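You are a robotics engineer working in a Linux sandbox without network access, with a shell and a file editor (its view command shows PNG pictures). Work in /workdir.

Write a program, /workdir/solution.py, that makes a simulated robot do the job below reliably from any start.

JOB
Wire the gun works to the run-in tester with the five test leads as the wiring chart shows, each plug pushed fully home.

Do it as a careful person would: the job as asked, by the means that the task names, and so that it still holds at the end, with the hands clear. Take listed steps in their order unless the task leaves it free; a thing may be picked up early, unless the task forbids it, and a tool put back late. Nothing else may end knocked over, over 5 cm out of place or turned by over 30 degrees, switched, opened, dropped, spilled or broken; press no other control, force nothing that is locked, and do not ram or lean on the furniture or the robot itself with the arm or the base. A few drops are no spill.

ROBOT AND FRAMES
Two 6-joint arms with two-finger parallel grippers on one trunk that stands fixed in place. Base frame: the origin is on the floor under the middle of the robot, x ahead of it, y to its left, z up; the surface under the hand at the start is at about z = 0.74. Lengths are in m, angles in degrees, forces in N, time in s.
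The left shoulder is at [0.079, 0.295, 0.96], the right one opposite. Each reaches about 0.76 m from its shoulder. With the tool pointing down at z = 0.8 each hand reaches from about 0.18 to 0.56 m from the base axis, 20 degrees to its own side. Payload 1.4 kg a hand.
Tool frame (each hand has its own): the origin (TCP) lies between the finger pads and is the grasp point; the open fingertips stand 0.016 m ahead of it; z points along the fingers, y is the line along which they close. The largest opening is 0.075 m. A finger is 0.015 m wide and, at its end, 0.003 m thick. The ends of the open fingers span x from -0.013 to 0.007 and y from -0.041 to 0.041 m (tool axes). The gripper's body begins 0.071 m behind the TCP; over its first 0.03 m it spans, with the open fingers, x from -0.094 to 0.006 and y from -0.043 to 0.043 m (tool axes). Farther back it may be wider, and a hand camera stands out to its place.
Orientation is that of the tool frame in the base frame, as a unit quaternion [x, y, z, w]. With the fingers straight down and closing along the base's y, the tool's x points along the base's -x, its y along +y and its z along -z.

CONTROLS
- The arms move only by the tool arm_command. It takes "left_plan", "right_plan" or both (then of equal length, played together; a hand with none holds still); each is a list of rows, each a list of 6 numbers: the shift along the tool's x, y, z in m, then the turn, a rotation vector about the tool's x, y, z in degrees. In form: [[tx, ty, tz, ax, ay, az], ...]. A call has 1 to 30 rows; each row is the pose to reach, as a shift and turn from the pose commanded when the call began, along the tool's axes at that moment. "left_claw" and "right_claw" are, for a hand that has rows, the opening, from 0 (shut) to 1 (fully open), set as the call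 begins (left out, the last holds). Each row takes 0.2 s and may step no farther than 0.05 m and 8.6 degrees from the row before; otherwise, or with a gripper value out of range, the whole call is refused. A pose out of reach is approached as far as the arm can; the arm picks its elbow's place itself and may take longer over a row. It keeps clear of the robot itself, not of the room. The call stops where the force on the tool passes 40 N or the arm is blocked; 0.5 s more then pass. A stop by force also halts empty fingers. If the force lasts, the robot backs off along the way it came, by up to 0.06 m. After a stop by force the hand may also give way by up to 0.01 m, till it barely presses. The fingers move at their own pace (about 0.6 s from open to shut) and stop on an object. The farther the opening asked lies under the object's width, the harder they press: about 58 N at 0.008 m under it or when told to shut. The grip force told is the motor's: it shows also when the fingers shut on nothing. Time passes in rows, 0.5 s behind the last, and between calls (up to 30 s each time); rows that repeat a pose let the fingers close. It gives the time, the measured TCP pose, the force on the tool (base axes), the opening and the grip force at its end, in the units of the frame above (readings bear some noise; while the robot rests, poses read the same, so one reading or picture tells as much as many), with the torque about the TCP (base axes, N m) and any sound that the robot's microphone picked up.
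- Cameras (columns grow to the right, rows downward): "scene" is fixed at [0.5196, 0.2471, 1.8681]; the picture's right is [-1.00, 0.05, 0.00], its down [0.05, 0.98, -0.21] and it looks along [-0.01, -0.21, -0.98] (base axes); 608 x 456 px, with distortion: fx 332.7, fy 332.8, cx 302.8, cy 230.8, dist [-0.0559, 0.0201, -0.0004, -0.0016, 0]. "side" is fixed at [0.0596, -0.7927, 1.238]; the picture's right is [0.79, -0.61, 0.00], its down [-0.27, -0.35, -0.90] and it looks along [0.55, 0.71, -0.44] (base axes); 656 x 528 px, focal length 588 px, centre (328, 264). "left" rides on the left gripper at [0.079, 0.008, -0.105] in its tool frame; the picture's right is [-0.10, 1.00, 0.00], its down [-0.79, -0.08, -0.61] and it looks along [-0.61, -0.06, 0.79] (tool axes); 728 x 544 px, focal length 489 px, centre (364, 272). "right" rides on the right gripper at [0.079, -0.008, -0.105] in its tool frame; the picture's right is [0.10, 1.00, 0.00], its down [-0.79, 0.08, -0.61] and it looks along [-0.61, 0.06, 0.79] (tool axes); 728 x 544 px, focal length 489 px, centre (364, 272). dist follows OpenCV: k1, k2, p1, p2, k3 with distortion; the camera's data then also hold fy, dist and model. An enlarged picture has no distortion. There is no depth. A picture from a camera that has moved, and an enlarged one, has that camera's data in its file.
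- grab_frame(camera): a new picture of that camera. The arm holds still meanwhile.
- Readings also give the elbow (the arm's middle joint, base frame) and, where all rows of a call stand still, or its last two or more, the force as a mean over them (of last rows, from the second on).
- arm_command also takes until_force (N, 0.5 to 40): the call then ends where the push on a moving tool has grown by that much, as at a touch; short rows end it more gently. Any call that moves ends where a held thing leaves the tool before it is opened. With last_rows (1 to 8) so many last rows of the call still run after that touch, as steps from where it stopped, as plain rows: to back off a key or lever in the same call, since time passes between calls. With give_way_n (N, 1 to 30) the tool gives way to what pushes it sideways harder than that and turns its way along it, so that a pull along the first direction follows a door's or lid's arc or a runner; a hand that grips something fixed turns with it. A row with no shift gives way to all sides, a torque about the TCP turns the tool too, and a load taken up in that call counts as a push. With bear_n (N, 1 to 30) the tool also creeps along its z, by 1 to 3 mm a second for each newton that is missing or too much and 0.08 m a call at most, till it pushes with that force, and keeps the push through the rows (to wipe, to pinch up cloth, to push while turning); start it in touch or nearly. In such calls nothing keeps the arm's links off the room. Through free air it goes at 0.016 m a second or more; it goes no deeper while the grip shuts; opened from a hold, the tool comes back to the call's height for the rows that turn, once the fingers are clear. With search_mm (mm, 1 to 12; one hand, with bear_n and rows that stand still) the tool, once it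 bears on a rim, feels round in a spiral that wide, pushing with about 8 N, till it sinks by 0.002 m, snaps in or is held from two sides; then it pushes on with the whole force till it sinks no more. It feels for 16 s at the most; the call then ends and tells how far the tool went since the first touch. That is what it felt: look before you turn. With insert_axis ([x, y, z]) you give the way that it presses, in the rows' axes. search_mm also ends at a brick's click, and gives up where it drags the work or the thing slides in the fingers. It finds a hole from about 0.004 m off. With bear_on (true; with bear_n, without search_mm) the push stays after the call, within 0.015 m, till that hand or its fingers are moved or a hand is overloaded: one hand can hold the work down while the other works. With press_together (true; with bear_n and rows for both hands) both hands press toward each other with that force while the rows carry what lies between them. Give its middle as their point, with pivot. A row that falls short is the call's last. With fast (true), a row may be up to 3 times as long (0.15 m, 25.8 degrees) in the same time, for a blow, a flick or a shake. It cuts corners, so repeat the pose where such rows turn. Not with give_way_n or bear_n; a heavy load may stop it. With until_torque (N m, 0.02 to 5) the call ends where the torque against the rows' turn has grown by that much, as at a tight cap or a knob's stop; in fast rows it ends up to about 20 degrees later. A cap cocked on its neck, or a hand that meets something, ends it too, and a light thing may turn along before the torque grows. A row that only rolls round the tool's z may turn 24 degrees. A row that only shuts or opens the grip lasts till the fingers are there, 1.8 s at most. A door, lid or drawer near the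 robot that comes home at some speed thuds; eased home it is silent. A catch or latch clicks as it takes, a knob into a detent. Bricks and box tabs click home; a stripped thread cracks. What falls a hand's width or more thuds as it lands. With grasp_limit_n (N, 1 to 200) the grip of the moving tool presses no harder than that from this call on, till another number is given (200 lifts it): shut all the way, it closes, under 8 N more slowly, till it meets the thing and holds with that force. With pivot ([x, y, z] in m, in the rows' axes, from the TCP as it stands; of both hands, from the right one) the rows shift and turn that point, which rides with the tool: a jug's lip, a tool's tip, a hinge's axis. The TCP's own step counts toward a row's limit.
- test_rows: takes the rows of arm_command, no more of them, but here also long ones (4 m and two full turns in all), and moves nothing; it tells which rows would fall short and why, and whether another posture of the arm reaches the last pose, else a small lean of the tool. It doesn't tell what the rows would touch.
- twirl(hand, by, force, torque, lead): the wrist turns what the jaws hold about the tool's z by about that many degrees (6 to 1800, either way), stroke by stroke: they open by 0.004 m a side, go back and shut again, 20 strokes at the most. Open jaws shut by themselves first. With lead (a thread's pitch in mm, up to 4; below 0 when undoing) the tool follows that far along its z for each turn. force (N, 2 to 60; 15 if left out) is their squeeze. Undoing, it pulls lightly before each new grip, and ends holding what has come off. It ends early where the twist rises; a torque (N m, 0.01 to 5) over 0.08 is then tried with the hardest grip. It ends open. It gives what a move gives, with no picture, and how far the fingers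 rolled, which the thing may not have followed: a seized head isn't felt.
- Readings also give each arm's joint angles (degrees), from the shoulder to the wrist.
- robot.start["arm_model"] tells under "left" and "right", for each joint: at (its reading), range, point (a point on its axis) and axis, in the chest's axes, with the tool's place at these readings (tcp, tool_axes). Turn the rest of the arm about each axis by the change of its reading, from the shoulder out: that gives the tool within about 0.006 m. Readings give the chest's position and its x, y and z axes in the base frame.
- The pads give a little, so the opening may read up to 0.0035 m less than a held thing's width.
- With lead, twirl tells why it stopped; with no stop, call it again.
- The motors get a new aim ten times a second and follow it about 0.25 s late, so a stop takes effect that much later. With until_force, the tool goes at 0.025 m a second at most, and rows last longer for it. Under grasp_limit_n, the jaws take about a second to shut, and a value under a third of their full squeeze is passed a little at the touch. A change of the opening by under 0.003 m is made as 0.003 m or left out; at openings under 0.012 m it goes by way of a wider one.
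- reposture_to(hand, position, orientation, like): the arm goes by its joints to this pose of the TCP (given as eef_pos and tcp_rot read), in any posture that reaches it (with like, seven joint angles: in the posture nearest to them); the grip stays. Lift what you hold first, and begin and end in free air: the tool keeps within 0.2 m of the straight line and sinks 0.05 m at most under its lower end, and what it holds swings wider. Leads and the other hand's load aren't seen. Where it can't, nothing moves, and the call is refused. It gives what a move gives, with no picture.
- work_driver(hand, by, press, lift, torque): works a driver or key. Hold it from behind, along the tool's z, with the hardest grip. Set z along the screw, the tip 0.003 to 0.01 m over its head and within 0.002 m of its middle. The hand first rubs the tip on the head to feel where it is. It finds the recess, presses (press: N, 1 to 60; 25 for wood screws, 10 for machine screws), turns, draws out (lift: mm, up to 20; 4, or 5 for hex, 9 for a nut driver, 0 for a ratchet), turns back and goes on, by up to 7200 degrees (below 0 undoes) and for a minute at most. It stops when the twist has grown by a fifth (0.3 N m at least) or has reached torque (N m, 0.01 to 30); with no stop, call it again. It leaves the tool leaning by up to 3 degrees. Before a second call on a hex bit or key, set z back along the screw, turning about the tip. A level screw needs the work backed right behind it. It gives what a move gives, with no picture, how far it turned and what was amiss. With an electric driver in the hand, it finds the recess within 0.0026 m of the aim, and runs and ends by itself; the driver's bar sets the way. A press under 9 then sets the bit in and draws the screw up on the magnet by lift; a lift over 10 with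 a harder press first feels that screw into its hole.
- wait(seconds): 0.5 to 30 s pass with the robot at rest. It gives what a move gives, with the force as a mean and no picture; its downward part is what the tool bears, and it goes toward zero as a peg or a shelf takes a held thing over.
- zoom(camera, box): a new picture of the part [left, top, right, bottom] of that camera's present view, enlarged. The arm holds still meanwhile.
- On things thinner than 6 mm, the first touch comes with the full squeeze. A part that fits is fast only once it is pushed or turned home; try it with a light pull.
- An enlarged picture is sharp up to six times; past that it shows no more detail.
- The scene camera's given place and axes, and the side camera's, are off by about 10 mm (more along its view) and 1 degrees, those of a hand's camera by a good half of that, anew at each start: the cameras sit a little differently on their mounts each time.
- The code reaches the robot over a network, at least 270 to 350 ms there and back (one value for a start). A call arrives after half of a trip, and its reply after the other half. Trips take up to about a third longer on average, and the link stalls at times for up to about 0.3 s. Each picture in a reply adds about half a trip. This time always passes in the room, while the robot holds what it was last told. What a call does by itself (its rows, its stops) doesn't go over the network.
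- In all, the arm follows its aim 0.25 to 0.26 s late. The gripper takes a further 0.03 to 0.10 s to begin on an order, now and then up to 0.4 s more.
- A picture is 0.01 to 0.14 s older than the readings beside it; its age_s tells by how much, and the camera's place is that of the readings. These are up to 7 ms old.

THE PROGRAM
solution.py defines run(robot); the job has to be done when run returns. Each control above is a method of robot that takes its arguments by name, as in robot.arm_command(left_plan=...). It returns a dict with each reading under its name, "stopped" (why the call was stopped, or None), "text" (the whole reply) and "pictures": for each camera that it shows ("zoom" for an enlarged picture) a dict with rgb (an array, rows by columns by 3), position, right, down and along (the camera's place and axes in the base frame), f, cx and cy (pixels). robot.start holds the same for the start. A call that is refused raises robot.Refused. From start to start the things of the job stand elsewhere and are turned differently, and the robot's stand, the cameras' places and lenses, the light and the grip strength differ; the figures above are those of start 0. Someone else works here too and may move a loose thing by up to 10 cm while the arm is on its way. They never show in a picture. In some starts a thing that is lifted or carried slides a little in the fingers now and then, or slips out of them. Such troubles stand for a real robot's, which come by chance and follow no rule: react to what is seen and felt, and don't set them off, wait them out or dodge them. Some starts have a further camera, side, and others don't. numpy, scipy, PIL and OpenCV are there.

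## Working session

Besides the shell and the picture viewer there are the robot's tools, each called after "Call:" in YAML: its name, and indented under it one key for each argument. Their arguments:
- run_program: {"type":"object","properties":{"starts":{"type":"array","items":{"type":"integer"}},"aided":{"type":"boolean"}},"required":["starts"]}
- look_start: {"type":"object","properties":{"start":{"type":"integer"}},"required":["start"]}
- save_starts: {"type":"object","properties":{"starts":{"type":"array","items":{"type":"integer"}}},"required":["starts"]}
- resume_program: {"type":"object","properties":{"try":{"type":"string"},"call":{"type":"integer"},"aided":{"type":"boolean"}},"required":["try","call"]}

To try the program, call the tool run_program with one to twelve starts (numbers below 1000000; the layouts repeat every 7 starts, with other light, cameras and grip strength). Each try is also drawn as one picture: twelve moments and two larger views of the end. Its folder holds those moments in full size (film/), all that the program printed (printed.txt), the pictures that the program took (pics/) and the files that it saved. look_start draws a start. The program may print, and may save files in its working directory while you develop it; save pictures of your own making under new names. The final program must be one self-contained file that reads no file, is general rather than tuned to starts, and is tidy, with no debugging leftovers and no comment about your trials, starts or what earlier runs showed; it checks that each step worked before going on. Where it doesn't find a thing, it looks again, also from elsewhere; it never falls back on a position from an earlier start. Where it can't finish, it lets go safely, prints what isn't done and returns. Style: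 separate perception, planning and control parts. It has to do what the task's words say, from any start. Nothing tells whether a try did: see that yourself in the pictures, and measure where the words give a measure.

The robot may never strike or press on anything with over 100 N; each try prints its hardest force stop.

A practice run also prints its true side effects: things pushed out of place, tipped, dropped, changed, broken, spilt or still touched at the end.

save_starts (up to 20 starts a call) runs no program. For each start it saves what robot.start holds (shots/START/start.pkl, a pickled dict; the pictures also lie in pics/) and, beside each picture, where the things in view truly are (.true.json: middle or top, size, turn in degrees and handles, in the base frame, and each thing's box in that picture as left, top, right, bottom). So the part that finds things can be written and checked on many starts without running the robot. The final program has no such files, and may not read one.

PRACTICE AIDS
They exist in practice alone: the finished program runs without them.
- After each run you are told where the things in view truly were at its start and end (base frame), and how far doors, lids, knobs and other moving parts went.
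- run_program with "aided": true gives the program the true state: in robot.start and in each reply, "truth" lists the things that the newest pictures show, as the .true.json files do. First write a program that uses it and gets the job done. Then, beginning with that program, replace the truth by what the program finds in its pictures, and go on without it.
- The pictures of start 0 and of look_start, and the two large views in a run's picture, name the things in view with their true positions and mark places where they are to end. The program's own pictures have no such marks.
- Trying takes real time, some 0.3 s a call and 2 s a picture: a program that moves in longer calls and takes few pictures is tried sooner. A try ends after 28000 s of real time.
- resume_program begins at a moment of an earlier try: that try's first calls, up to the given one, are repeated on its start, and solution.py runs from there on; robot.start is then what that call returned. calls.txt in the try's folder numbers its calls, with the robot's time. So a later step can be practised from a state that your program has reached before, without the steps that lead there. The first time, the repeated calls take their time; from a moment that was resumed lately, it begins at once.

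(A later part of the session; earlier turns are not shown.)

```bash
cd /workdir; cat src/a_geometry.py src/e_bench.py
```

```text
"""Wires the gun works to the run-in tester with the five test leads."""

from contextlib import contextmanager, suppress
from functools import cached_property
from itertools import chain, product, takewhile

import cv2
import numpy as np
from scipy import ndimage
from scipy.optimize import least_squares, linear_sum_assignment
from scipy.spatial.transform import Rotation

# =============================================================================
# Geometry
# =============================================================================

X, Y, Z = np.eye(3)
TOOL_DOWN = np.diag([-1.0, 1.0, -1.0])


def pose(position=(0, 0, 0), rotation=np.eye(3)):
    result = np.eye(4)
    result[:3, :3] = rotation
    result[:3, 3] = position
    return result


def inverse(frame):
    return pose(-frame[:3, :3].T @ frame[:3, 3], frame[:3, :3].T)


def apply(frame, points):
    return np.asarray(points, float) @ frame[:3, :3].T + frame[:3, 3]


def shifted(frame, offset):
    """The frame moved by an offset given in base axes."""
    return pose(frame[:3, 3] + offset, frame[:3, :3])


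def turn(vector):
    return cv2.Rodrigues(np.asarray(vector, float))[0]


def turn_vector(rotation):
    return Rotation.from_matrix(rotation).as_rotvec()


def small_pose(values):
    """A pose from a shift and a rotation vector."""
    return pose(values[:3], turn(values[3:6]))


def pose_error(frame, reference):
    """Shift and rotation vector, in base axes, from the reference to the frame."""
    return np.r_[frame[:3, 3] - reference[:3, 3],
                 turn_vector(frame[:3, :3] @ reference[:3, :3].T)]


def yawed(degrees):
    return turn(np.radians(degrees) * Z)


def rolled(frame, degrees):
    """The frame turned about its own x axis."""
    return frame @ pose(rotation=turn(np.radians(degrees) * X))


def pitched(frame, degrees, about=(0, 0, 0)):
    """The frame with its x axis tipped down, about a point given in it."""
    return frame @ pose(about, turn(np.radians(degrees) * Y)) @ pose(np.negative(about))


def pitch_of(direction):
    return np.degrees(np.arcsin(-direction[2]))


def yaw_of(direction):
    return np.degrees(np.arctan2(direction[1], direction[0]))


def level(frame):
    """The frame with only its turn about the vertical left."""
    return pose(frame[:3, 3], yawed(yaw_of(frame[:, 0])))


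def wrap(degrees):
    return (degrees + 180.0) % 360.0 - 180.0


def unit(vector):
    return vector / np.linalg.norm(vector, axis=-1, keepdims=True)


def box_corners(low, high):
    """A box's corners, indexed by their side along x, y and z."""
    return np.stack(np.meshgrid(*zip(low, high), indexing="ij"), -1)


def lattice(corners, counts):
    """Points spread evenly through the solid that eight corners span."""
    shares = [np.linspace([1.0, 0.0], [0.0, 1.0], count) for count in counts]
    return np.einsum("ai,bj,ck,ijkx->abcx", *shares, corners).reshape(-1, 3)


def box_distance(points, frame, low, high):
    """How far points lie outside a box; negative inside it."""
    local = apply(inverse(frame), points)
    beyond = np.maximum(np.subtract(low, local), local - high)
    return np.linalg.norm(np.maximum(beyond, 0), axis=-1) + np.minimum(beyond.max(-1), 0)


def tool_rotation(heading, tilt=0.0, lean=0.0):
    """The camera faces the heading, the fingers tilt toward it and lean about it."""
    return Rotation.from_euler("ZXY", [heading, lean, -tilt], degrees=True).as_matrix() @ TOOL_DOWN


def tool_angles(rotation):
    heading, lean, pitch = Rotation.from_matrix(rotation @ TOOL_DOWN).as_euler("ZXY", degrees=True)
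    return np.array([heading, -pitch, lean])


def line(start, end, speed):
    """Poses for rows along a straight line that eases in and out."""
    angles = tool_angles(start[:3, :3])
    swing = tool_angles(end[:3, :3]) - angles
    shift = end[:3, 3] - start[:3, 3]
    rows = max(np.linalg.norm(shift) / (0.2 * speed), np.abs(swing).sum() / 8.0)
    pace = np.ones(int(np.ceil(rows)) + 1)
    pace[[0, -1]] = 0.5
    return [pose(start[:3, 3] + share * shift, tool_rotation(*(angles + share * swing)))
            for share in np.cumsum(pace) / pace.sum()]


# A finger's sections: z, front x and thickness.
FINGER_SECTIONS = ((0.015, -0.007, 0.003), (-0.009, -0.030, 0.008), (-0.031, -0.050, 0.016),
                   (-0.041, -0.062, 0.021), (-0.055, -0.094, 0.027), (-0.08, -0.094, 0.033))
HAND_BOXES = (((-0.094, -0.047, -0.101), (0.012, 0.047, -0.062)),           # body, wrist, camera
              ((-0.075, -0.035, -0.180), (0.012, 0.035, -0.101)),
              ((0.010, -0.026, -0.130), (0.100, 0.026, -0.095)))


def gripper_parts(gap):
    """The hand's convex parts as points in the tool's frame, its camera last."""
    parts = []
    for side in (-1, 1):
        for sections in zip(FINGER_SECTIONS, FINGER_SECTIONS[1:]):
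            corners = [[[(x, side * (gap / 2 + y), z) for y in (0, thickness)] for x in (front, 0.006)]
                       for z, front, thickness in sections]
            parts.append(lattice(np.array(corners), (4, 6, 2)))
    return parts + [lattice(box_corners(*box), (6, 6, 4)) for box in HAND_BOXES]


class Kinematics:
    """One arm's joints, from the robot's own arm model."""

    def __init__(self, model, chest):
        self.used = [i for i, axis in enumerate(model["axis"]) if np.linalg.norm(axis) > 0.5]
        self.home = np.array(model["at"])[self.used]
        self.limits = np.array(model["range"])[self.used]
        self.axes = unit(np.array(model["axis"])[self.used]) @ chest[:3, :3].T
        self.points = apply(chest, np.array(model["point"])[self.used])
        tool_axes = Rotation.from_matrix(np.array(model["tool_axes"]).T).as_matrix()
        self.tool = chest @ pose(model["tcp"], tool_axes)

    def chain(self, joints):
        """The tool's pose with every joint's axis and a point on it."""
        frame, axes, points = np.eye(4), [], []
        for axis, point, angle in zip(self.axes, self.points, np.radians(joints - self.home)):
            axes.append(frame[:3, :3] @ axis)
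            points.append(apply(frame, point))
            rotation = turn(axis * angle)
            frame = frame @ pose(point - rotation @ point, rotation)
        return frame @ self.tool, np.array(axes), np.array(points)

    def jacobian(self, joints, point=(0, 0, 0)):
        """Shift and turn, per radian of each joint, of a point given in the tool's frame."""
        tool, axes, points = self.chain(joints)
        return np.c_[np.cross(axes, apply(tool, point) - points), axes].T

    def bearing(self, points):
        """The direction, in degrees, in which points lie from the shoulder."""
        return yaw_of((np.asarray(points)[..., :2] - self.points[0, :2]).T)

    def solve(self, target, seed=None):
        """Joint angles for a pose, whatever their limits, or None out of reach."""
        joints = np.array([self.bearing(target[:3, 3]), 30, 90, 50, 90, 0] if seed is None else seed)
        weights = np.array([1, 1, 1, 0.2, 0.2, 0.2])
        for _ in range(30):
            tool, axes, points = self.chain(joints)
            error = pose_error(target, tool) * weights
            if np.linalg.norm(error) < 1e-4:
                joints[5] = wrap(joints[5])
                return joints
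            jacobian = np.c_[np.cross(axes, tool[:3, 3] - points), axes].T * weights[:, None]
            change = np.linalg.solve(jacobian.T @ jacobian + 1e-5 * np.eye(6), jacobian.T @ error)
            joints = joints + np.degrees(change * min(1.0, 0.5 / np.abs(change).max()))
            joints[2] = max(joints[2], 20.0)
        return None

    def room(self, joints):
        """Degrees left to the nearest joint limit or to a stretched elbow."""
        if joints is None:
            return -90.0
        to_limits = np.minimum(joints - self.limits[:, 0], self.limits[:, 1] - joints)
        return min(to_limits.min(), joints[2] - 35.0)

    def reaches(self, target, margin=4.0):
        return self.room(self.solve(target)) > margin

    def follows(self, frames, joints, least_room):
        """Whether the arm can go through these poses, starting from these joint angles."""
        for frame in frames:
            joints = self.solve(frame, joints)
            if self.room(joints) < least_room:
                return False
        return True

    def sweep(self, start, end):
        """Poses for rows that turn all joints evenly from one set of angles to another."""
        count = int(np.abs(end - start).sum() / 7.0) + 2
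        return [self.chain(start + (end - start) * share)[0] for share in np.arange(1, count + 1) / count]


# =============================================================================
# Perception: the bench and what is on it
# =============================================================================

CELL = 0.002
PLACES = np.stack(np.meshgrid(np.arange(0.14, 0.8, CELL), np.arange(-0.72, 0.72, CELL), indexing="ij"), -1)
UNSEEN, BARE, OTHER = -3, -2, -1        # a cell holds one of these, or the number of a lead
PANEL_BOXES = {"tester": [((0.0, -0.119, -SOCKET_HEIGHT), (0.100, 0.119, 0.035))],
               "gun works": [((0.0, -0.119, -SOCKET_HEIGHT), (0.030, 0.119, 0.035)),
                             ((0.03, -0.119, -SOCKET_HEIGHT), (0.120, 0.119, 0.050))]}
CHART_BOX = ((0.15, -0.27, -SOCKET_HEIGHT), (0.36, 0.27, 0.31))         # from between the panels
ROBOT_BOX = ((-0.3, -0.36, 0.0), (0.132, 0.36, 1.0))
STRAND_STEP = 0.005
SEATED_PLUG_BOX = ((-0.05, -0.008, -0.008), (0.0, 0.008, 0.008))


class Bench:
    """The fixtures, the plugs that are home, and what the latest views show of the loose leads."""

    def __init__(self, panels, wiring):
        self.panels, self.wiring = panels, wiring
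        self.height = np.mean([panel[2, 3] for panel in panels.values()]) - SOCKET_HEIGHT
        self.seated = set()
        self.top, self.floor = np.zeros((2, *PLACES.shape[:2]), np.uint8)
        self.forget()

    def forget(self):
        """Drops the views, once a lead may have moved."""
        self.cells = np.full(PLACES.shape[:2], UNSEEN)
        self.views, self.found, self.scanned = [], {}, set()

    def socket(self, colour, kind):
        return self.panels[kind] @ pose(SOCKET_OFFSETS[self.wiring[colour][kind]] * Y)

    def open_ends(self, colour):
        return [kind for kind in self.panels if (colour, kind) not in self.seated]

    def anchors(self, colour, besides=None):
        """Where the lead comes out of its seated plugs, on the map."""
        return [apply(self.socket(colour, kind), -0.05 * X)[:2] for kind in self.panels
                if kind != besides and (colour, kind) in self.seated]

    def obstacles(self):
        """Boxes, as (frame, low, high), round all that stands fast on the bench."""
        between = pose(np.mean([panel[:3, 3] for panel in self.panels.values()], axis=0),
                       self.panels["tester"][:3, :3])
        return ([(panel, *box) for kind, panel in self.panels.items() for box in PANEL_BOXES[kind]]
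                + [(self.socket(*end), *SEATED_PLUG_BOX) for end in self.seated] + [(between, *CHART_BOX)])

    def clearance(self, points):
        """How far points lie from the fixtures and from the robot's body."""
        return np.min([box_distance(points, *box) for box in [*self.obstacles(), (np.eye(4), *ROBOT_BOX)]], axis=0)

    def places(self, rise):
        return np.dstack([PLACES, np.full(PLACES.shape[:2], self.height + rise)])

    def screen(self, view):
        """Hides the fixtures in a view, so that their paint is not taken for a lead."""
        for frame, low, high in self.obstacles():
            view.hide(lattice(box_corners(np.subtract(low, 0.002), np.add(high, 0.002)), (8, 8, 8)), frame)
        return view

    def absorb(self, view):
        """Enters a view in the map."""
        self.views.append(self.screen(view))
        _, saturation, value = view.hsv.transpose(2, 0, 1)
        shown = np.where((saturation < 0.2) & (value > 0.17), BARE, OTHER)
        for number, colour in enumerate(LEAD_COLOURS):
            shown[lead_mask(view, colour)] = number
        shown[view.hidden > 0] = UNSEEN
        places = self.places(0.002)
        pixels = np.float32(np.clip(view.project(places) - 0.5, -10, 10000))
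        cells = cv2.remap(np.int16(shown), pixels[..., 0], pixels[..., 1], cv2.INTER_NEAREST,
                          borderMode=cv2.BORDER_CONSTANT, borderValue=UNSEEN)
        seen = (cells != UNSEEN) & (unit(view.camera[:3, 3] - places)[..., 2] > 0.5)
        self.cells[seen] = cells[seen]

    def outline_top(self):
        """Widens the bench top to take in all large bare patches, less the strips of floor at its edges."""
        plain = cv2.morphologyEx(np.uint8(self.cells == BARE), cv2.MORPH_OPEN, np.ones((15, 15)))
        _, parts, stats, _ = cv2.connectedComponentsWithStats(plain)
        wide = (parts > 0) & (stats[parts, cv2.CC_STAT_AREA] * CELL ** 2 > 0.008)
        wide &= cv2.blur(np.float32(wide), (121, 1), borderType=cv2.BORDER_CONSTANT) > 0.45
        if wide.any():
            cv2.fillConvexPoly(self.top, cv2.convexHull(cv2.findNonZero(wide | self.top)), 1)
        covered = np.uint8((self.cells > BARE) & (self.room_to_edge() < 0.04))
        for strip in (np.ones((5, 41)), np.ones((41, 5))):
            self.floor |= cv2.morphologyEx(covered, cv2.MORPH_OPEN, strip, borderValue=0)
        self.floor[wide] = 0
        self.top[self.floor > 0] = 0

    @staticmethod
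    def at(chart, points):
        """A map's values at points."""
        index = np.rint((np.asarray(points)[..., :2] - PLACES[0, 0]) / CELL).astype(int)
        return chart[tuple(np.moveaxis(np.clip(index, 0, np.array(chart.shape) - 1), -1, 0))]

    def room_to_edge(self):
        return CELL * cv2.distanceTransform(np.pad(self.top, 1), cv2.DIST_L2, 5)[1:-1, 1:-1]

    def front_edge(self):
        """The x at which the bench top ends toward the robot."""
        return PLACES[self.top.mean(1) > 0.3, 0, 0].min(initial=PLACES[-1, 0, 0])

    def hangs_over(self, colour):
        """Whether a lead runs out over the front edge."""
        return (PLACES[self.lead(colour), 0] < self.front_edge() + 0.016).sum() > 2

    def lead(self, colour):
        """The cells that a lead lies on."""
        return (self.cells == list(LEAD_COLOURS).index(colour)) & (self.room_to_edge() > 0.008)

    def leads(self, besides=None):
        return np.any([self.lead(colour) for colour in LEAD_COLOURS if colour != besides], axis=0)

    def room_to_leads(self, besides=None):
        """Each cell's distance from the leads and from what is unknown."""
        taken = cv2.medianBlur(np.uint8(self.cells == UNSEEN), 5) | self.leads(besides) | (self.top == 0)
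        return CELL * cv2.distanceTransform(np.uint8(taken == 0), cv2.DIST_L2, 5)

    def loose_plugs(self, colour, least_match=0.55):
        """The lead's plugs that the views show lying on the bench, as (match, pose), best first."""
        for number, view in enumerate(self.views):
            if (number, colour) not in self.found:
                self.found[number, colour] = find_plugs(view, colour, self.places(PLUG_RADIUS))
        to_edge = self.room_to_edge()
        plugs = [fit for number in range(len(self.views)) for fit in self.found[number, colour]
                 if self.at(to_edge, apply(fit[1], PLUG_MIDDLE)) > 0.003]
        return distinct_plugs(plugs, least_match)[:len(self.open_ends(colour))]

    def crowding(self, colour, plug):
        """The share of the fingers' room beside a plug that other leads and its twin take up."""
        beside = apply(plug, lattice(box_corners((-0.03, -0.017, 0), (-0.004, 0.017, 0)), (14, 18, 1)))
        taken = self.at(self.leads(colour), beside)
        for _, twin in self.loose_plugs(colour):
            if twin is not plug:
                taken |= box_distance(beside, twin, (-BODY_LENGTH, 0, -0.01), (0, 0, 0.01)) < PLUG_RADIUS
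        return taken.mean()

    def lead_under(self, colour, kind):
        """The other lead that passes close under a lead's socket, if any does."""
        near = np.linalg.norm(PLACES - self.socket(colour, kind)[:2, 3], axis=-1) < 0.045
        cells = {other: (self.lead(other) & near).sum() for other in LEAD_COLOURS if other != colour}
        return max(cells, key=cells.get) if max(cells.values()) > 8 else None

    def way_along(self, colour, start):
        """For each cell of a lead, the least length of lead that can lie between it and a point."""
        own = self.lead(colour)
        straight = np.linalg.norm(PLACES - start, axis=-1)
        band = cv2.dilate(np.uint8(own), np.ones((7, 7)))
        reached = np.uint8(own & (straight < straight[own].min() + CELL))
        way = np.zeros(own.shape)
        for step in range(round(LEAD_LENGTH / CELL)):
            kernel = cv2.getStructuringElement(cv2.MORPH_CROSS if step % 2 else cv2.MORPH_RECT, (3, 3))
            grown = cv2.dilate(reached, kernel) & band
            way[grown > reached] = straight[own].min() + step * CELL
            reached = grown
        return np.maximum(way, straight)

    def strand(self, colour, plug):
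        """Points along the lead from a loose plug's tail on, as far as it can be followed."""
        near = cv2.GaussianBlur(np.float32(self.lead(colour)), (0, 0), 1.0)
        heading, bends = yaw_of(-plug[:, 0]), np.arange(-30, 31, 5)
        points = list(apply(plug, np.outer(np.arange(-0.04 + STRAND_STEP, -0.041, -STRAND_STEP), X))[:, :2])
        while len(points) * STRAND_STEP < LEAD_LENGTH / 2:
            ways = np.array([yawed(heading + bend)[:2, 0] for bend in bends])
            cover = self.at(near, points[-1] + np.arange(0.002, 0.024, 0.002)[:, None, None] * ways).mean(0)
            best = np.argmax(cover - 0.002 * np.abs(bends))
            if cover[best] < 0.08:
                break
            points.append(points[-1] + STRAND_STEP * ways[best])
            heading += bends[best]
        return np.array(points)

    def runs_onto_fixture(self, colour, plug):
        """Whether the lead, followed from a plug, passes out of sight at one of the fixtures."""
        points = self.strand(colour, plug)
        beyond = np.r_[points[-1] + 0.03 * unit(points[-1] - points[-2]), self.height + SOCKET_HEIGHT]
        return len(points) * STRAND_STEP < 0.15 and any(
            box_distance(beyond, panel, *box) < 0.022 for kind, panel in self.panels.items() for box in PANEL_BOXES[kind])

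    def free_stretches(self, colour, plug):
        """Places where the fingers can pinch a lead, as poses like a plug's.

        Each comes with the length of lead from there to the loose end, the shortest first.
        """
        own = self.lead(colour)
        if own.sum() < 30:
            return []
        beyond = np.full(own.shape, LEAD_LENGTH / 2)
        free = own & (self.room_to_leads(colour) > 0.014)
        for anchor in self.anchors(colour):
            beyond = np.maximum(LEAD_LENGTH - 0.05 - self.way_along(colour, anchor), 0.05)
        for anchor in chain(*map(self.anchors, self.wiring)):
            free &= np.linalg.norm(PLACES - anchor, axis=-1) > 0.065
        for _, other in self.loose_plugs(colour):
            free &= np.linalg.norm(PLACES - apply(other, PLUG_MIDDLE)[:2], axis=-1) > 0.035
            for number, point in enumerate([] if plug is None else self.strand(colour, other)):
                length = 0.035 + number * STRAND_STEP
                beyond[np.linalg.norm(PLACES - point, axis=-1) < 0.006] = length if other is plug else LEAD_LENGTH - length
        free &= beyond < 0.36
        stretches = []
        for point, length in sorted(zip(PLACES[free], beyond[free]), key=lambda place: place[1]):
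            stretch = lead_stretch(PLACES[own], point, self.height)
            if stretch is not None and all(np.linalg.norm(stretch[:3, 3] - other[:3, 3]) > 0.015
                                           for other, _ in stretches):
                stretches.append((stretch, length))
        return stretches
```

```bash
cd /workdir; cat src/i_survey.py; cat dev.py; cat st.sh cl.sh maps.py sub.py tmp/pl2.py tmp/exp.py
```

```text
# =============================================================================
# Control: getting to know the bench
# =============================================================================

OWN_PANEL = {"left": "tester", "right": "gun works"}
OWN_VIEWS = ((0, 25, 0, 0.22), (0, 5, 0, 0.25), (50, 20, 0, 0.26), (50, 35, -20, 0.26), (0, 38, -20, 0.25),
             (-30, 30, 25, 0.27), (-65, 35, 0, 0.30), (-55, 15, 0, 0.27))
ACROSS_VIEWS = ((-45, 25, -5, 0.29), (-25, 30, -15, 0.26), (0, 30, -35, 0.25), (15, 10, -30, 0.27))
CHART_MIDDLE = np.array([0.24, 0.03, 0.125])        # from between the panels
CHART_VIEWS = ((-5, 0.46, 0, 0), (-5, 0.46, 0, -0.05), (-5, 0.46, 0, 0.05), (-20, 0.42, 0.04, 0),
               (0, 0.40, -0.05, -0.03), (-10, 0.36, 0.05, 0.03))       # heading, distance, aside, rise


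class Unfinished(Exception):
    """A step that cannot be carried through."""


def park(arm):
    arm.travel(pose([0.27, arm.side * 0.46, 0.95], tool_rotation(0)))


def discover_panel(arm, kind):
    for x, y in ((0.40, 0.13), (0.33, 0.13), (0.40, 0.0), (0.40, 0.26), (0.40, -0.1), (0.30, 0.0)):
        arm.move(pose([x, arm.side * y, 0.93], tool_rotation(0, 25)), opening=FULL_OPENING)
        shot = arm.shoot()
        arm.balance = colour_balance(shot.picture["rgb"])
        panel = locate_panel(arm.view(shot), kind)
        if panel is not None:
            return level(panel)
    raise Unfinished(f"the {kind} was not found")


def tour_panels(arm, panels):
    """Pictures of both panels from many postures, with the panels as the camera saw them."""
    shots, sightings = [], []
    for kind in sorted(panels, key=lambda kind: kind != OWN_PANEL[arm.hand]):
        for heading, tilt, lean, distance in OWN_VIEWS if kind == OWN_PANEL[arm.hand] else ACROSS_VIEWS:
            rotation = panels[kind][:3, :3] @ tool_rotation(arm.side * heading, tilt, arm.side * lean)
            target = arm.viewpoint(panels[kind][:3, 3], rotation, distance, row=130)
            if arm.path([target], 0.22):
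                arm.move(target)
                shots.append((arm.shoot(), kind))
    arm.balance = np.median([colour_balance(shot.picture["rgb"]) for shot, _ in shots], axis=0)
    for shot, kind in shots:
        view = arm.view(shot)
        panel = sight_panel(view, kind, panels[kind])
        if panel is not None:
            sightings.append((shot, kind, inverse(view.camera) @ panel))
    fingers = np.percentile([shot.picture["rgb"] for shot, _ in shots], 85, axis=0)
    fingertips = find_fingertips(View(dict(shots[0][0].picture, rgb=fingers), np.eye(4), 1.0))
    if len(sightings) < 5 or fingertips is None:
        raise Unfinished(f"the {arm.hand} camera could not be set against the panels")
    return sightings, (shots[0][0], fingertips)


def survey(arms):
    """Finds both panels and their labels, and learns from them how each arm's readings are off."""
    panels, sightings, fingertips = {}, [], []
    park(arms["left"])
    for hand in ("right", "left"):
        panels[OWN_PANEL[hand]] = discover_panel(arms[hand], OWN_PANEL[hand])
        if hand == "right":
            park(arms[hand])
    for hand in HANDS:
        seen, tips = tour_panels(arms[hand], panels)
        sightings += seen
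        fingertips.append(tips)
        park(arms[hand])
    calibrate({hand: arm.model for hand, arm in arms.items()}, panels, sightings, fingertips)
    views = [(kind, arms[shot.hand].view(shot), seen) for shot, kind, seen in sightings]
    return panels, {kind: read_labels([(view, view.camera @ seen) for shown, view, seen in views if shown == kind])
                    for kind in panels}


def read_chart(arms, panels, labels):
    """Looks at the chart from one place after another until it is clear which lead goes where."""
    middle = np.mean([panel[:3, 3] for panel in panels.values()], axis=0) + CHART_MIDDLE
    readings = []
    for arm in arms.values():
        for heading, distance, aside, rise in CHART_VIEWS:
            target = arm.viewpoint(middle + [0, aside, rise], tool_rotation(arm.side * heading, 58), distance, 125)
            if arm.path([target], 0.22):
                arm.move(target, opening=FULL_OPENING)
                readings.append(read_rows(arm.look()))
                if wiring := match_names(readings, labels):
                    park(arm)
                    return wiring
        park(arm)
    raise Unfinished("the wiring chart could not be read")


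SCAN_POSES = ((0.26, 0.42, 0.94, 0, -10, 0.075), (0.37, 0.48, 0.97, 0, 0, 0.0),     # x, y, z, heading,
              (0.45, 0.40, 0.96, 0, 8, 0.075), (0.38, 0.16, 0.97, 0, 0, 0.0),       # tilt, opening
              (0.28, 0.10, 0.94, 0, -10, 0.075))
SEARCH_POSES = ((0.40, 0.03, 0.89, -15, 12, 0.075), (0.41, 0.19, 0.89, 15, 12, 0.075),
                (0.50, 0.30, 0.92, -40, 0, 0.075), (0.33, 0.30, 0.90, -60, -10, 0.075))


def scan(arm, bench, poses):
    """Looks over the arm's half of the bench from these poses."""
    for x, y, z, heading, tilt, opening in poses:
        target = pose([x, arm.side * y, z], tool_rotation(arm.side * heading, tilt))
        if arm.kinematics.reaches(target):
            arm.travel(target, opening=opening)
            bench.absorb(arm.look())
    if poses is SCAN_POSES:
        bench.outline_top()
    bench.scanned.add((arm.hand, poses))
"""Development harness: logs calls, stores shots, saves and restores state."""
import pickle,os,time,re,traceback
import core
from core import *
np.set_printoptions(precision=4,suppress=True,linewidth=200)
MM=np.array([1e3,1e3,1e3,57.3,57.3,57.3])
_log=None
def log(*a):
    global _log
    if _log is None:_log=open('log.txt','w')
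    print(*a,file=_log,flush=True)
def load(f): return pickle.load(open(f,'rb'))
class Rec:
    def __init__(s,r,start=None):
        s.r=r;s.start=start or r.start;s.Refused=r.Refused;s.n=0;s.last=r.start;s.pics=0;s.truth=None
    def __getattr__(s,name):
        def call(**kw):
            s.n+=1;rep=getattr(s.r,name)(**kw)
            if 'time_s' in rep and 'left_eef_pos' in rep: s.last=rep
            if rep.get('truth'): s.truth=rep['truth']
            return rep
        return call
_play=Arm.play
def play(s,commands,opening=None,**o):
    ok=_play(s,commands,opening,**o);r=s.robot.last;P=s.pose;e=pose_error(s.read,commands[-1])*MM
    log(f"  c{s.robot.n} t={r['time_s']} {s.hand[0]} n={len(commands)} {P[:3,3]} {tool_angles(P[:3,:3]).round(1)} e={e.round(1)} F={s.force} gap={s.gap} g={r[s.hand+'_grip_force']} {o or ''}"+('' if ok else ' || '+str(r['stopped']))+''.join(' || '+l for l in r['text'].split('\n') if re.search('sound|click|thud|heard|went since|short',l)))
    return ok
Arm.play=play
_shoot=Arm.shoot
def shoot(s,*a):
    shot=_shoot(s,*a);k=s.robot.pics;s.robot.pics+=1
    pickle.dump(dict(shot=shot,camera=s.model.camera(shot),tool=s.pose,mount=s.model.mount,balance=s.balance,truth=getattr(s.robot,'truth',None)),open(f'p{k:03d}.pkl','wb'))
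    cv2.imwrite(f'p{k:03d}.jpg',shot.picture['rgb'][:,:,::-1]);log(f'  c{s.robot.n} picture {k}')
    return shot
Arm.shoot=shoot
def fixed(rec,cam,point=None,w=200):
    if point is None: p=rec.grab_frame(camera=cam)['pictures'][cam]
    else:
        p=rec.start['pictures'][cam];u,v=View(p,reported_camera(p),1).project(point);H,W=p['rgb'].shape[:2];h=w*H/W
        u=np.clip(u,w/2,W-w/2);v=np.clip(v,h/2,H-h/2);p=rec.zoom(camera=cam,box=[int(u-w/2),int(v-h/2),int(u+w/2),int(v+h/2)])['pictures']['zoom']
    k=rec.pics;rec.pics+=1;cv2.imwrite(f'p{k:03d}.jpg',p['rgb'][:,:,::-1]);log(f'  c{rec.n} picture {k} {cam}')
def save(name,rec,arms,**more):
    st={h:{k:v for k,v in vars(a).items() if k!='robot'} for h,a in arms.items()}
    pickle.dump((rec.n,rec.start,st,more),open(name+'.state','wb'));log(f'STATE {name} at call {rec.n}')
def restore(robot,f):
    n,start,st,more=load(f);rec=Rec(robot,start);rec.n=n;arms={}
    for h in HANDS:
        a=arms[h]=Arm.__new__(Arm);a.sounds='';a.frame=start['pictures'][h];vars(a).update(st[h]);a.robot=rec
    return rec,arms,more
def vload(f):
    d=load(f);return View(d['shot'].picture,d['camera'],d['balance']),d
WIRING={c:{'tester':t,'gun works':g} for c,t,g in (('brown',0,1),('blue',1,0),('green',2,3),('red',3,4),('yellow',4,2))}
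PAL=np.array([(0,0,0),(150,150,150),(230,230,230),(30,70,130),(255,60,0),(0,170,0),(0,0,255),(0,220,255)],np.uint8)
def draw_bench(b,f,plugs=True,paths=()):
    im=PAL[b.cells+3].copy();im[b.top==0]//=3;im=cv2.resize(im,None,fx=1.5,fy=1.5,interpolation=cv2.INTER_NEAREST)
    px=lambda p:tuple(np.int32((np.asarray(p)[:2]-PLACES[0,0])/CELL*1.5)[::-1].tolist())
    for (n,c),L in list(b.found.items()):
        if n==0:
            for s,P in list(b.loose_plugs(c)) if plugs else []: cv2.arrowedLine(im,px(apply(P,[-.03,0,0])),px(apply(P,[.03,0,0])),(255,0,255),1,cv2.LINE_AA)
    for path in paths:
        for a,c in zip(path,path[1:]): cv2.arrowedLine(im,px(a),px(c),(255,255,0),1,cv2.LINE_AA,0,.08)
    cv2.imwrite(f,im[::-1,::-1][60:460,40:-40])
class FakeRobot:
    def __init__(s): s.start={};s.Refused=Exception
def offline(run,name='scan',pics=None):
    import glob
    rec,arms,m=restore(FakeRobot(),f'{run}/{name}.state');b=Bench(m['panels'],WIRING)
    for f in sorted(glob.glob(f'{run}/p*.pkl'))[-10:] if pics is None else [f'{run}/p{k:03d}.pkl' for k in pics]:
        v,d=vload(f)
        for part in gripper_parts(d['shot'].gap)[:-1]: v.hide(part,d['tool'])
        v.hidden=cv2.dilate(v.hidden,np.ones((3,3)));b.absorb(v)
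    b.outline_top()
    return arms,b
def fmt(w):
    return (np.asarray(w)*MM).round(1) if isinstance(w,np.ndarray) and w.shape==(6,) else w
core.note=lambda *w:log('    >',*map(fmt,w))
core.print=lambda *w:(log('PRINT',*w),print(*w))
def hook(name):
    f=getattr(Job,name)
    def g(s,colour,arm,plug,*a):
        rec=arm.robot;tag=f's{rec.n}'
        save(tag,rec,s.arms,panels=s.bench.panels,seated=s.bench.seated,top=s.bench.top,floor=s.bench.floor,active=s.active and s.active.hand)
        log('STEP',name,colour,arm.hand,plug[:2,3],round(yaw_of(plug[:,0])),*((a[0].reverse,a[0].tilt,'->',a[1][-1][:2,3],[round(yaw_of(P[:,0])) for P in a[1]]) if name!='plug_in' else a),'t',rec.last['time_s'])
        draw_bench(s.bench,f'map{rec.n:04d}{name[:4]}.png',True,[[plug[:3,3]]+[P[:3,3] for P in a[1]]] if name!='plug_in' else ())
        if rec.n>rec.limit: raise KeyboardInterrupt
        return f(s,colour,arm,plug,*a)
    setattr(Job,name,g)
hook('plug_in');hook('drag');hook('pull')
def main(robot,state=None,limit=5000):
    try:
        if state:
            rec,arms,m=restore(robot,state);b=Bench(m['panels'],WIRING);b.seated=m.get('seated',set());b.top=m.get('top',b.top);b.floor=m.get('floor',b.floor)
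        else:
            rec=Rec(robot);arms={h:Arm(rec,h) for h in HANDS};m={};P,L=survey(arms);W=read_chart(arms,P,L);log('WIRING OK' if W==WIRING else f'WIRING WRONG {W}');b=Bench(P,W);save('survey',rec,arms,panels=b.panels)
        rec.limit=limit;job=Job(arms,b);job.active=arms.get(m.get('active'));undone=job.wire()
        if job.active: park(job.active)
        log('END',undone)
    except BaseException: log(traceback.format_exc())
#!/bin/bash
# steps only
for r in "$@"; do echo "== $r"; awk '/^STATE/{c=$5} /^STEP/{sub(/STEP/,c);gsub(/ +/," ");gsub(/\[ /,"[");gsub(/ \]/,"]");sub(/ \[[-0-9, ]*\] t/," t");sub(/ t [0-9.]*$/,"");printf "\n%s",$0} /> entered/{n++;printf " e%s",($3=="["?$4:$3)} /> pressed/{printf " P%d%s",$3,($4=="heard:"?"!":"")} /> gap/{printf " g%s%s",($6=="["?$7:$6),($4<=0.3?"?":"")} /^PRINT/{sub(/PRINT (Trying again, as the)?/,"");printf " <%s>",$0} /^[a-zA-Z.]*(Error|Setback|Unfinished|Refused|Interrupt)/{printf "\n%s",$0} /^END/{printf "\n%s",$0}' runs/$r/log.txt | sed -E 's/ e\[/ e/g;s/ g\[/ g/g;s/(0\.[0-9]{2})[0-9]+/\1/g;s/plug_in/IN/;s/ left/ L/g;s/ right/ R/g;s/True /r/;s/False /f/;s/gun works/gun/g;s/hand was stopped on its way/stopped/g;s/is no longer where it was/gone/g;s/cannot be made out/unseen/g;s/Left for later, as/LATER/g;s/0\.([0-9]{2})/.\1/g'; echo; done
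#!/bin/bash
# cl.sh run from to : log lines by call number
awk -v a=$2 -v b=$3 '{if(match($1,/^c[0-9]+$/))c=substr($1,2)+0} c>=a&&c<=b' runs/$1/log.txt | grep -v ' picture ' | sed -E 's/ +/ /g;s/\[ /[/g;s/ \]/]/g;s/ g=[0-9.]+//;s/ t=[0-9.]+//;s/\(right hand\)|\(left hand\)//;s/; the commanded pose is now the measured one//;s/0\.([0-9]{3})[0-9]/.\1/g;s/(left|right) hand out of reach, approached as far as the arm can/REACH/' | cut -c1-${W:-200}
import sys,glob,cv2,numpy as np
# maps.py run cols calls...   (crop of the work area)
run=sys.argv[1];cols=int(sys.argv[2]);ims=[]
for c in sys.argv[3:]:
    r,c=(c.split(':') if ':' in c else (run,c))
    f=glob.glob(f'/workdir/runs/{r}/map{int(c):04d}*.png')[0];im=cv2.imread(f)[40:,30:-30];im=cv2.resize(im,None,fx=.55,fy=.55,interpolation=cv2.INTER_AREA)
    cv2.putText(im,f.split('/')[-1][3:-4],(200,14),0,.5,(0,255,255),1);ims.append(im)
while len(ims)%cols:ims.append(ims[0]*0)
cv2.imwrite('/workdir/tmp/a.png',np.vstack([np.hstack(ims[i:i+cols]) for i in range(0,len(ims),cols)]))
def sub(f,a,b):
    f='/workdir/'+f;s=open(f).read();assert a in s,(f,a);open(f,'w').write(s.replace(a,b))
def cut(f,a,b,new):
    f='/workdir/'+f;s=open(f).read();i=s.index(a);j=s.index(b,i) if b else len(s);open(f,'w').write(s[:i]+new+s[j:])
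import sys;sys.path.insert(0,'/workdir')
from dev import *
def state_bench(run,call,n=10):
    L=open(f'runs/{run}/log.txt').read().split('\n');i=[k for k,l in enumerate(L) if f'STATE s{call} ' in l][0]
    pics=[int(l.split()[-1]) for l in L[:i] if 'picture' in l][-n:]
    rec,arms,m=restore(FakeRobot(),f'runs/{run}/s{call}.state');b=Bench(m['panels'],WIRING);b.seated=m['seated']
    for k in pics:
        v,d=vload(f'runs/{run}/p{k:03d}.pkl')
        for part in gripper_parts(d['shot'].gap)[:-1]: v.hide(part,d['tool'])
        v.hidden=cv2.dilate(v.hidden,np.ones((3,3)));b.absorb(v)
    b.outline_top();return list(arms.values()),b
if __name__=='__main__':
    arms,b=state_bench('019_start0',940);c='green'
    plugs=[p for _,p in b.loose_plugs(c)];t=time.time()
    st=b.free_stretches(c,plugs[0]);print([(apply(s,PLUG_MIDDLE)[:2].round(2),round(l,2)) for s,l in st])
    plan=plan_pull(b,c,plugs[0],st,arms);print(time.time()-t,plan[0].hand,plan[2].tilt,plan[2].reverse)
    draw_bench(b,'tmp/a.png',True,[[plan[1][:3,3]]+[P[:3,3] for P in plan[3]]])
from dev import *
def setup(robot,run='020_start1',call=498):
    rec,arms,m=restore(robot,f'/workdir/runs/{run}/s{call}.state');b=Bench(m['panels'],WIRING);b.seated=m['seated'];b.top=m['top']
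    rec.limit=5000;job=Job(arms,b);job.active=arms.get(m.get('active'));return rec,arms,b,job
def counter():
    f='/workdir/tmp/counter';n=int(open(f).read());open(f,'w').write(str(n+1));return n
def rep(s,home,tag):
    r=s.arm.robot.last;log('pressed',tag,s.arm.sounds,fmt(s.tip_error(home)),'F',s.arm.force,'T',r[s.arm.hand+'_torque']);return 'snap' in s.arm.sounds
def finish(s,axis):
    arm=s.arm;s.hold=None;arm.relax();arm.ease_off();arm.set_fingers(GRASP_OPENING);arm.ease_off();arm.move(shifted(arm.pose,0.05*Z-0.025*axis));arm.commanded=arm.read
def A(s,home,pushing=0.0):
    arm,axis=s.arm,home[:3,0];rep(s,home,0)
    for force in (7,11,15,19,23,27):
        ok=arm.push(apply(s.hold,PIN_LENGTH*X),(force-pushing)*axis,pace=1.5,rest=3);pushing=force
        if rep(s,home,force) or not ok: break
    finish(s,axis)
def B(s,home,pushing=0.0):
    arm,axis=s.arm,home[:3,0];rep(s,home,0)
    for force in (13,17,21):
        ok=arm.push(apply(s.hold,PIN_LENGTH*X),(force+7-pushing)*axis,pace=1.5,rest=3,bear_n=float(force),insert_axis=(arm.commanded[:3,:3].T@axis).tolist());pushing=force+7
        if rep(s,home,force) or not ok: break
    finish(s,axis)
def C(s,home,pushing=0.0):
    arm,axis=s.arm,home[:3,0];rep(s,home,0);tip=apply(s.hold,PIN_LENGTH*X)
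    arm.push(tip,15*axis,pace=1.5,rest=3);rep(s,home,15)
    for name,way in (('roll',[8,0,0]),('roll',[-16,0,0]),('roll',[8,0,0]),('pitch',[0,3,0]),('pitch',[0,-6,0]),('pitch',[0,3,0]),('yaw',[0,0,3]),('yaw',[0,0,-6]),('yaw',[0,0,3])):
        J=arm.kinematics.jacobian(arm.joints,apply(s.hold,0.008*X));step=np.linalg.solve(J,np.r_[0,0,0,np.array(way,float)])
        ok=arm.shift_aim(step,2.0,2)
        if rep(s,home,(name,way)) or not ok: break
    finish(s,axis)
def D(s,home,pushing=0.0):
    arm,axis=s.arm,home[:3,0];rep(s,home,0)
    for force in (7,18,22,26,30):
        ok=arm.push(apply(s.hold,PIN_LENGTH*X),(force-pushing)*axis,pace=5,rest=2);pushing=force if ok else 0
        if rep(s,home,force): break
        if force>7: arm.relax();pushing=0;rep(s,home,'relaxed')
    finish(s,axis)
def aims(arm,steps,**o):
    tool=lambda j:arm.kinematics.chain(j)[0]
    aim=arm.kinematics.solve(tool(arm.joints)@inverse(arm.read)@arm.commanded,arm.joints);base=arm.commanded@inverse(tool(aim))
    return arm.play([base@tool(aim+st) for st in steps],**o)
def E(s,home,pushing=0.0):
    arm,axis=s.arm,home[:3,0];rep(s,home,0);tip=apply(s.hold,PIN_LENGTH*X)
    for force in (15,19,23,27):
        J=arm.kinematics.jacobian(arm.joints,tip);bend=np.degrees(J[:3].T@axis*force/JOINT_STIFFNESS);tw=np.linalg.solve(J,np.r_[0,0,0,axis])
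        steps=[bend*k/7 for k in range(1,8)]+[bend+tw*a for a in (4,8,4,0,-4,-8,-4,0)]+[bend*k/7 for k in range(6,-1,-1)]
        ok=aims(arm,steps[:20]);aims(arm,[steps[-1]-steps[19]]*2) if ok else 0
        if rep(s,home,force): break
    finish(s,axis)
```

```bash
cd /workdir; ./st.sh 038_start118 038_start121 | cut -c1-170
```

```text
== 038_start118

84 drag blue L [.39 .17] 179 r22 -> [.39 -.02]
110 drag blue L [.25 .16] 161 r3 -> [.33 -.04]
125 IN blue L [.33 -.03] -119 tester P8! P15! g0.9
159 drag blue L [.39 -.02] -108 f12 -> [.35 -.12]
182 drag blue L [.34 -.11] -123 r3 -> [.29 -0.1]
197 IN blue L [.29 -.09] -132 gun P8 e11.5 P15! g0.1
244 drag red R [.35 -.34] -173 r3 -> [.39 -.54]
280 drag red R [.35 -.28] -172 r3 -> [.29 -.06]
296 IN red R [.29 -.06] 122 gun P8 e11.9 P15! g1.
332 drag red R [.39 -.51] -129 r3 -> [.35 -.12]
348 IN red R [.35 -.11] 82 tester P8! P15! g0.8
405 drag green L [.39 .36] -148 r3 -> [.35 .14]
420 IN green L [.34 .14] -97 tester P8 e10.7 P15! g1.
475 pull green L [.35 .21] 173 r3 -> [.26 .24]
498 IN green L [.34 .26] 18 gun P8 e11.4 P15! g1.
553 drag brown R [.46 -.35] 168 r3 -> [.39 -.54]
589 pull brown R [.58 -.50] 172 r33 -> [.26 -.56]
623 pull brown R [.60 -.50] 171 r33 -> [.26 -.56] <LATER no plug of the brown lead can be taken.>
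674 drag yellow L [.38 .48] -171 r3 -> [.33 .14]
690 IN yellow L [.31 .14] -113 tester P8 e11.3 P15! g0.5
726 IN yellow L [.36 .52] 80 gun P8 e11.3 P15! g1. g0.2 g0.3 g-0.6 g-0.1 g-0.2 g0.1 g0.2 g0.2 <LATER no plug of the brown lead can be taken.> g0.2 g0.3 g-0.7 g0. g-0.1 g-
END [('brown', 'gun'), ('brown', 'tester')]
== 038_start121

84 drag brown R [.35 -.32] 151 r3 -> [.39 -0.1]
99 IN brown R [.39 -.13] 81 gun P8 e12. P15! g1.1
135 drag brown R [.37 -.43] -154 r3 -> [.35 -.06]
152 IN brown R [.35 -.05] 103 tester P8 e10.9 P15! g0.8
199 drag blue L [.39 .30] 167 r3 -> [.29 .04]
214 IN blue L [.29 .04] -117 tester P8 e12.9 P15! g1.
251 drag blue L [.41 .35] -175 r3 -> [.39 -.02]
276 drag blue L [.39 .00] -109 r3 -> [.35 -0.1]
301 drag blue L [.39 -.00] -88 f12 -> [.35 -.08]
316 IN blue L [.36 -.01] -97 gun P8 e12.3 P15! g0.7
371 IN green R [.20 .09] 88 tester < R stopped.>
395 drag green L [.50 .36] 171 r3 -> [.31 .12]
412 IN green L [.31 .11] -110 tester P8 e10.6 P15! g1.1 <LATER the green lead hangs over the bench's edge.> P0 P0 P0!
498 drag red R [.35 -.12] 115 r3 -> [.27 -.52] < red lead would not follow.>
533 pull red R [.58 -.41] 62 f33 -> [.56 -.32] < red lead would not follow.> <Beginning anew, as the R hand cannot reach its goal.>
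core.Setback: the R hand cannot reach its goal
core.Setback: the R hand cannot reach its goal
```

```bash
cd /workdir; export OMP_NUM_THREADS=1; python3 maps.py 038_start118 2 553 589 623 674
```

```text
(no output)
```

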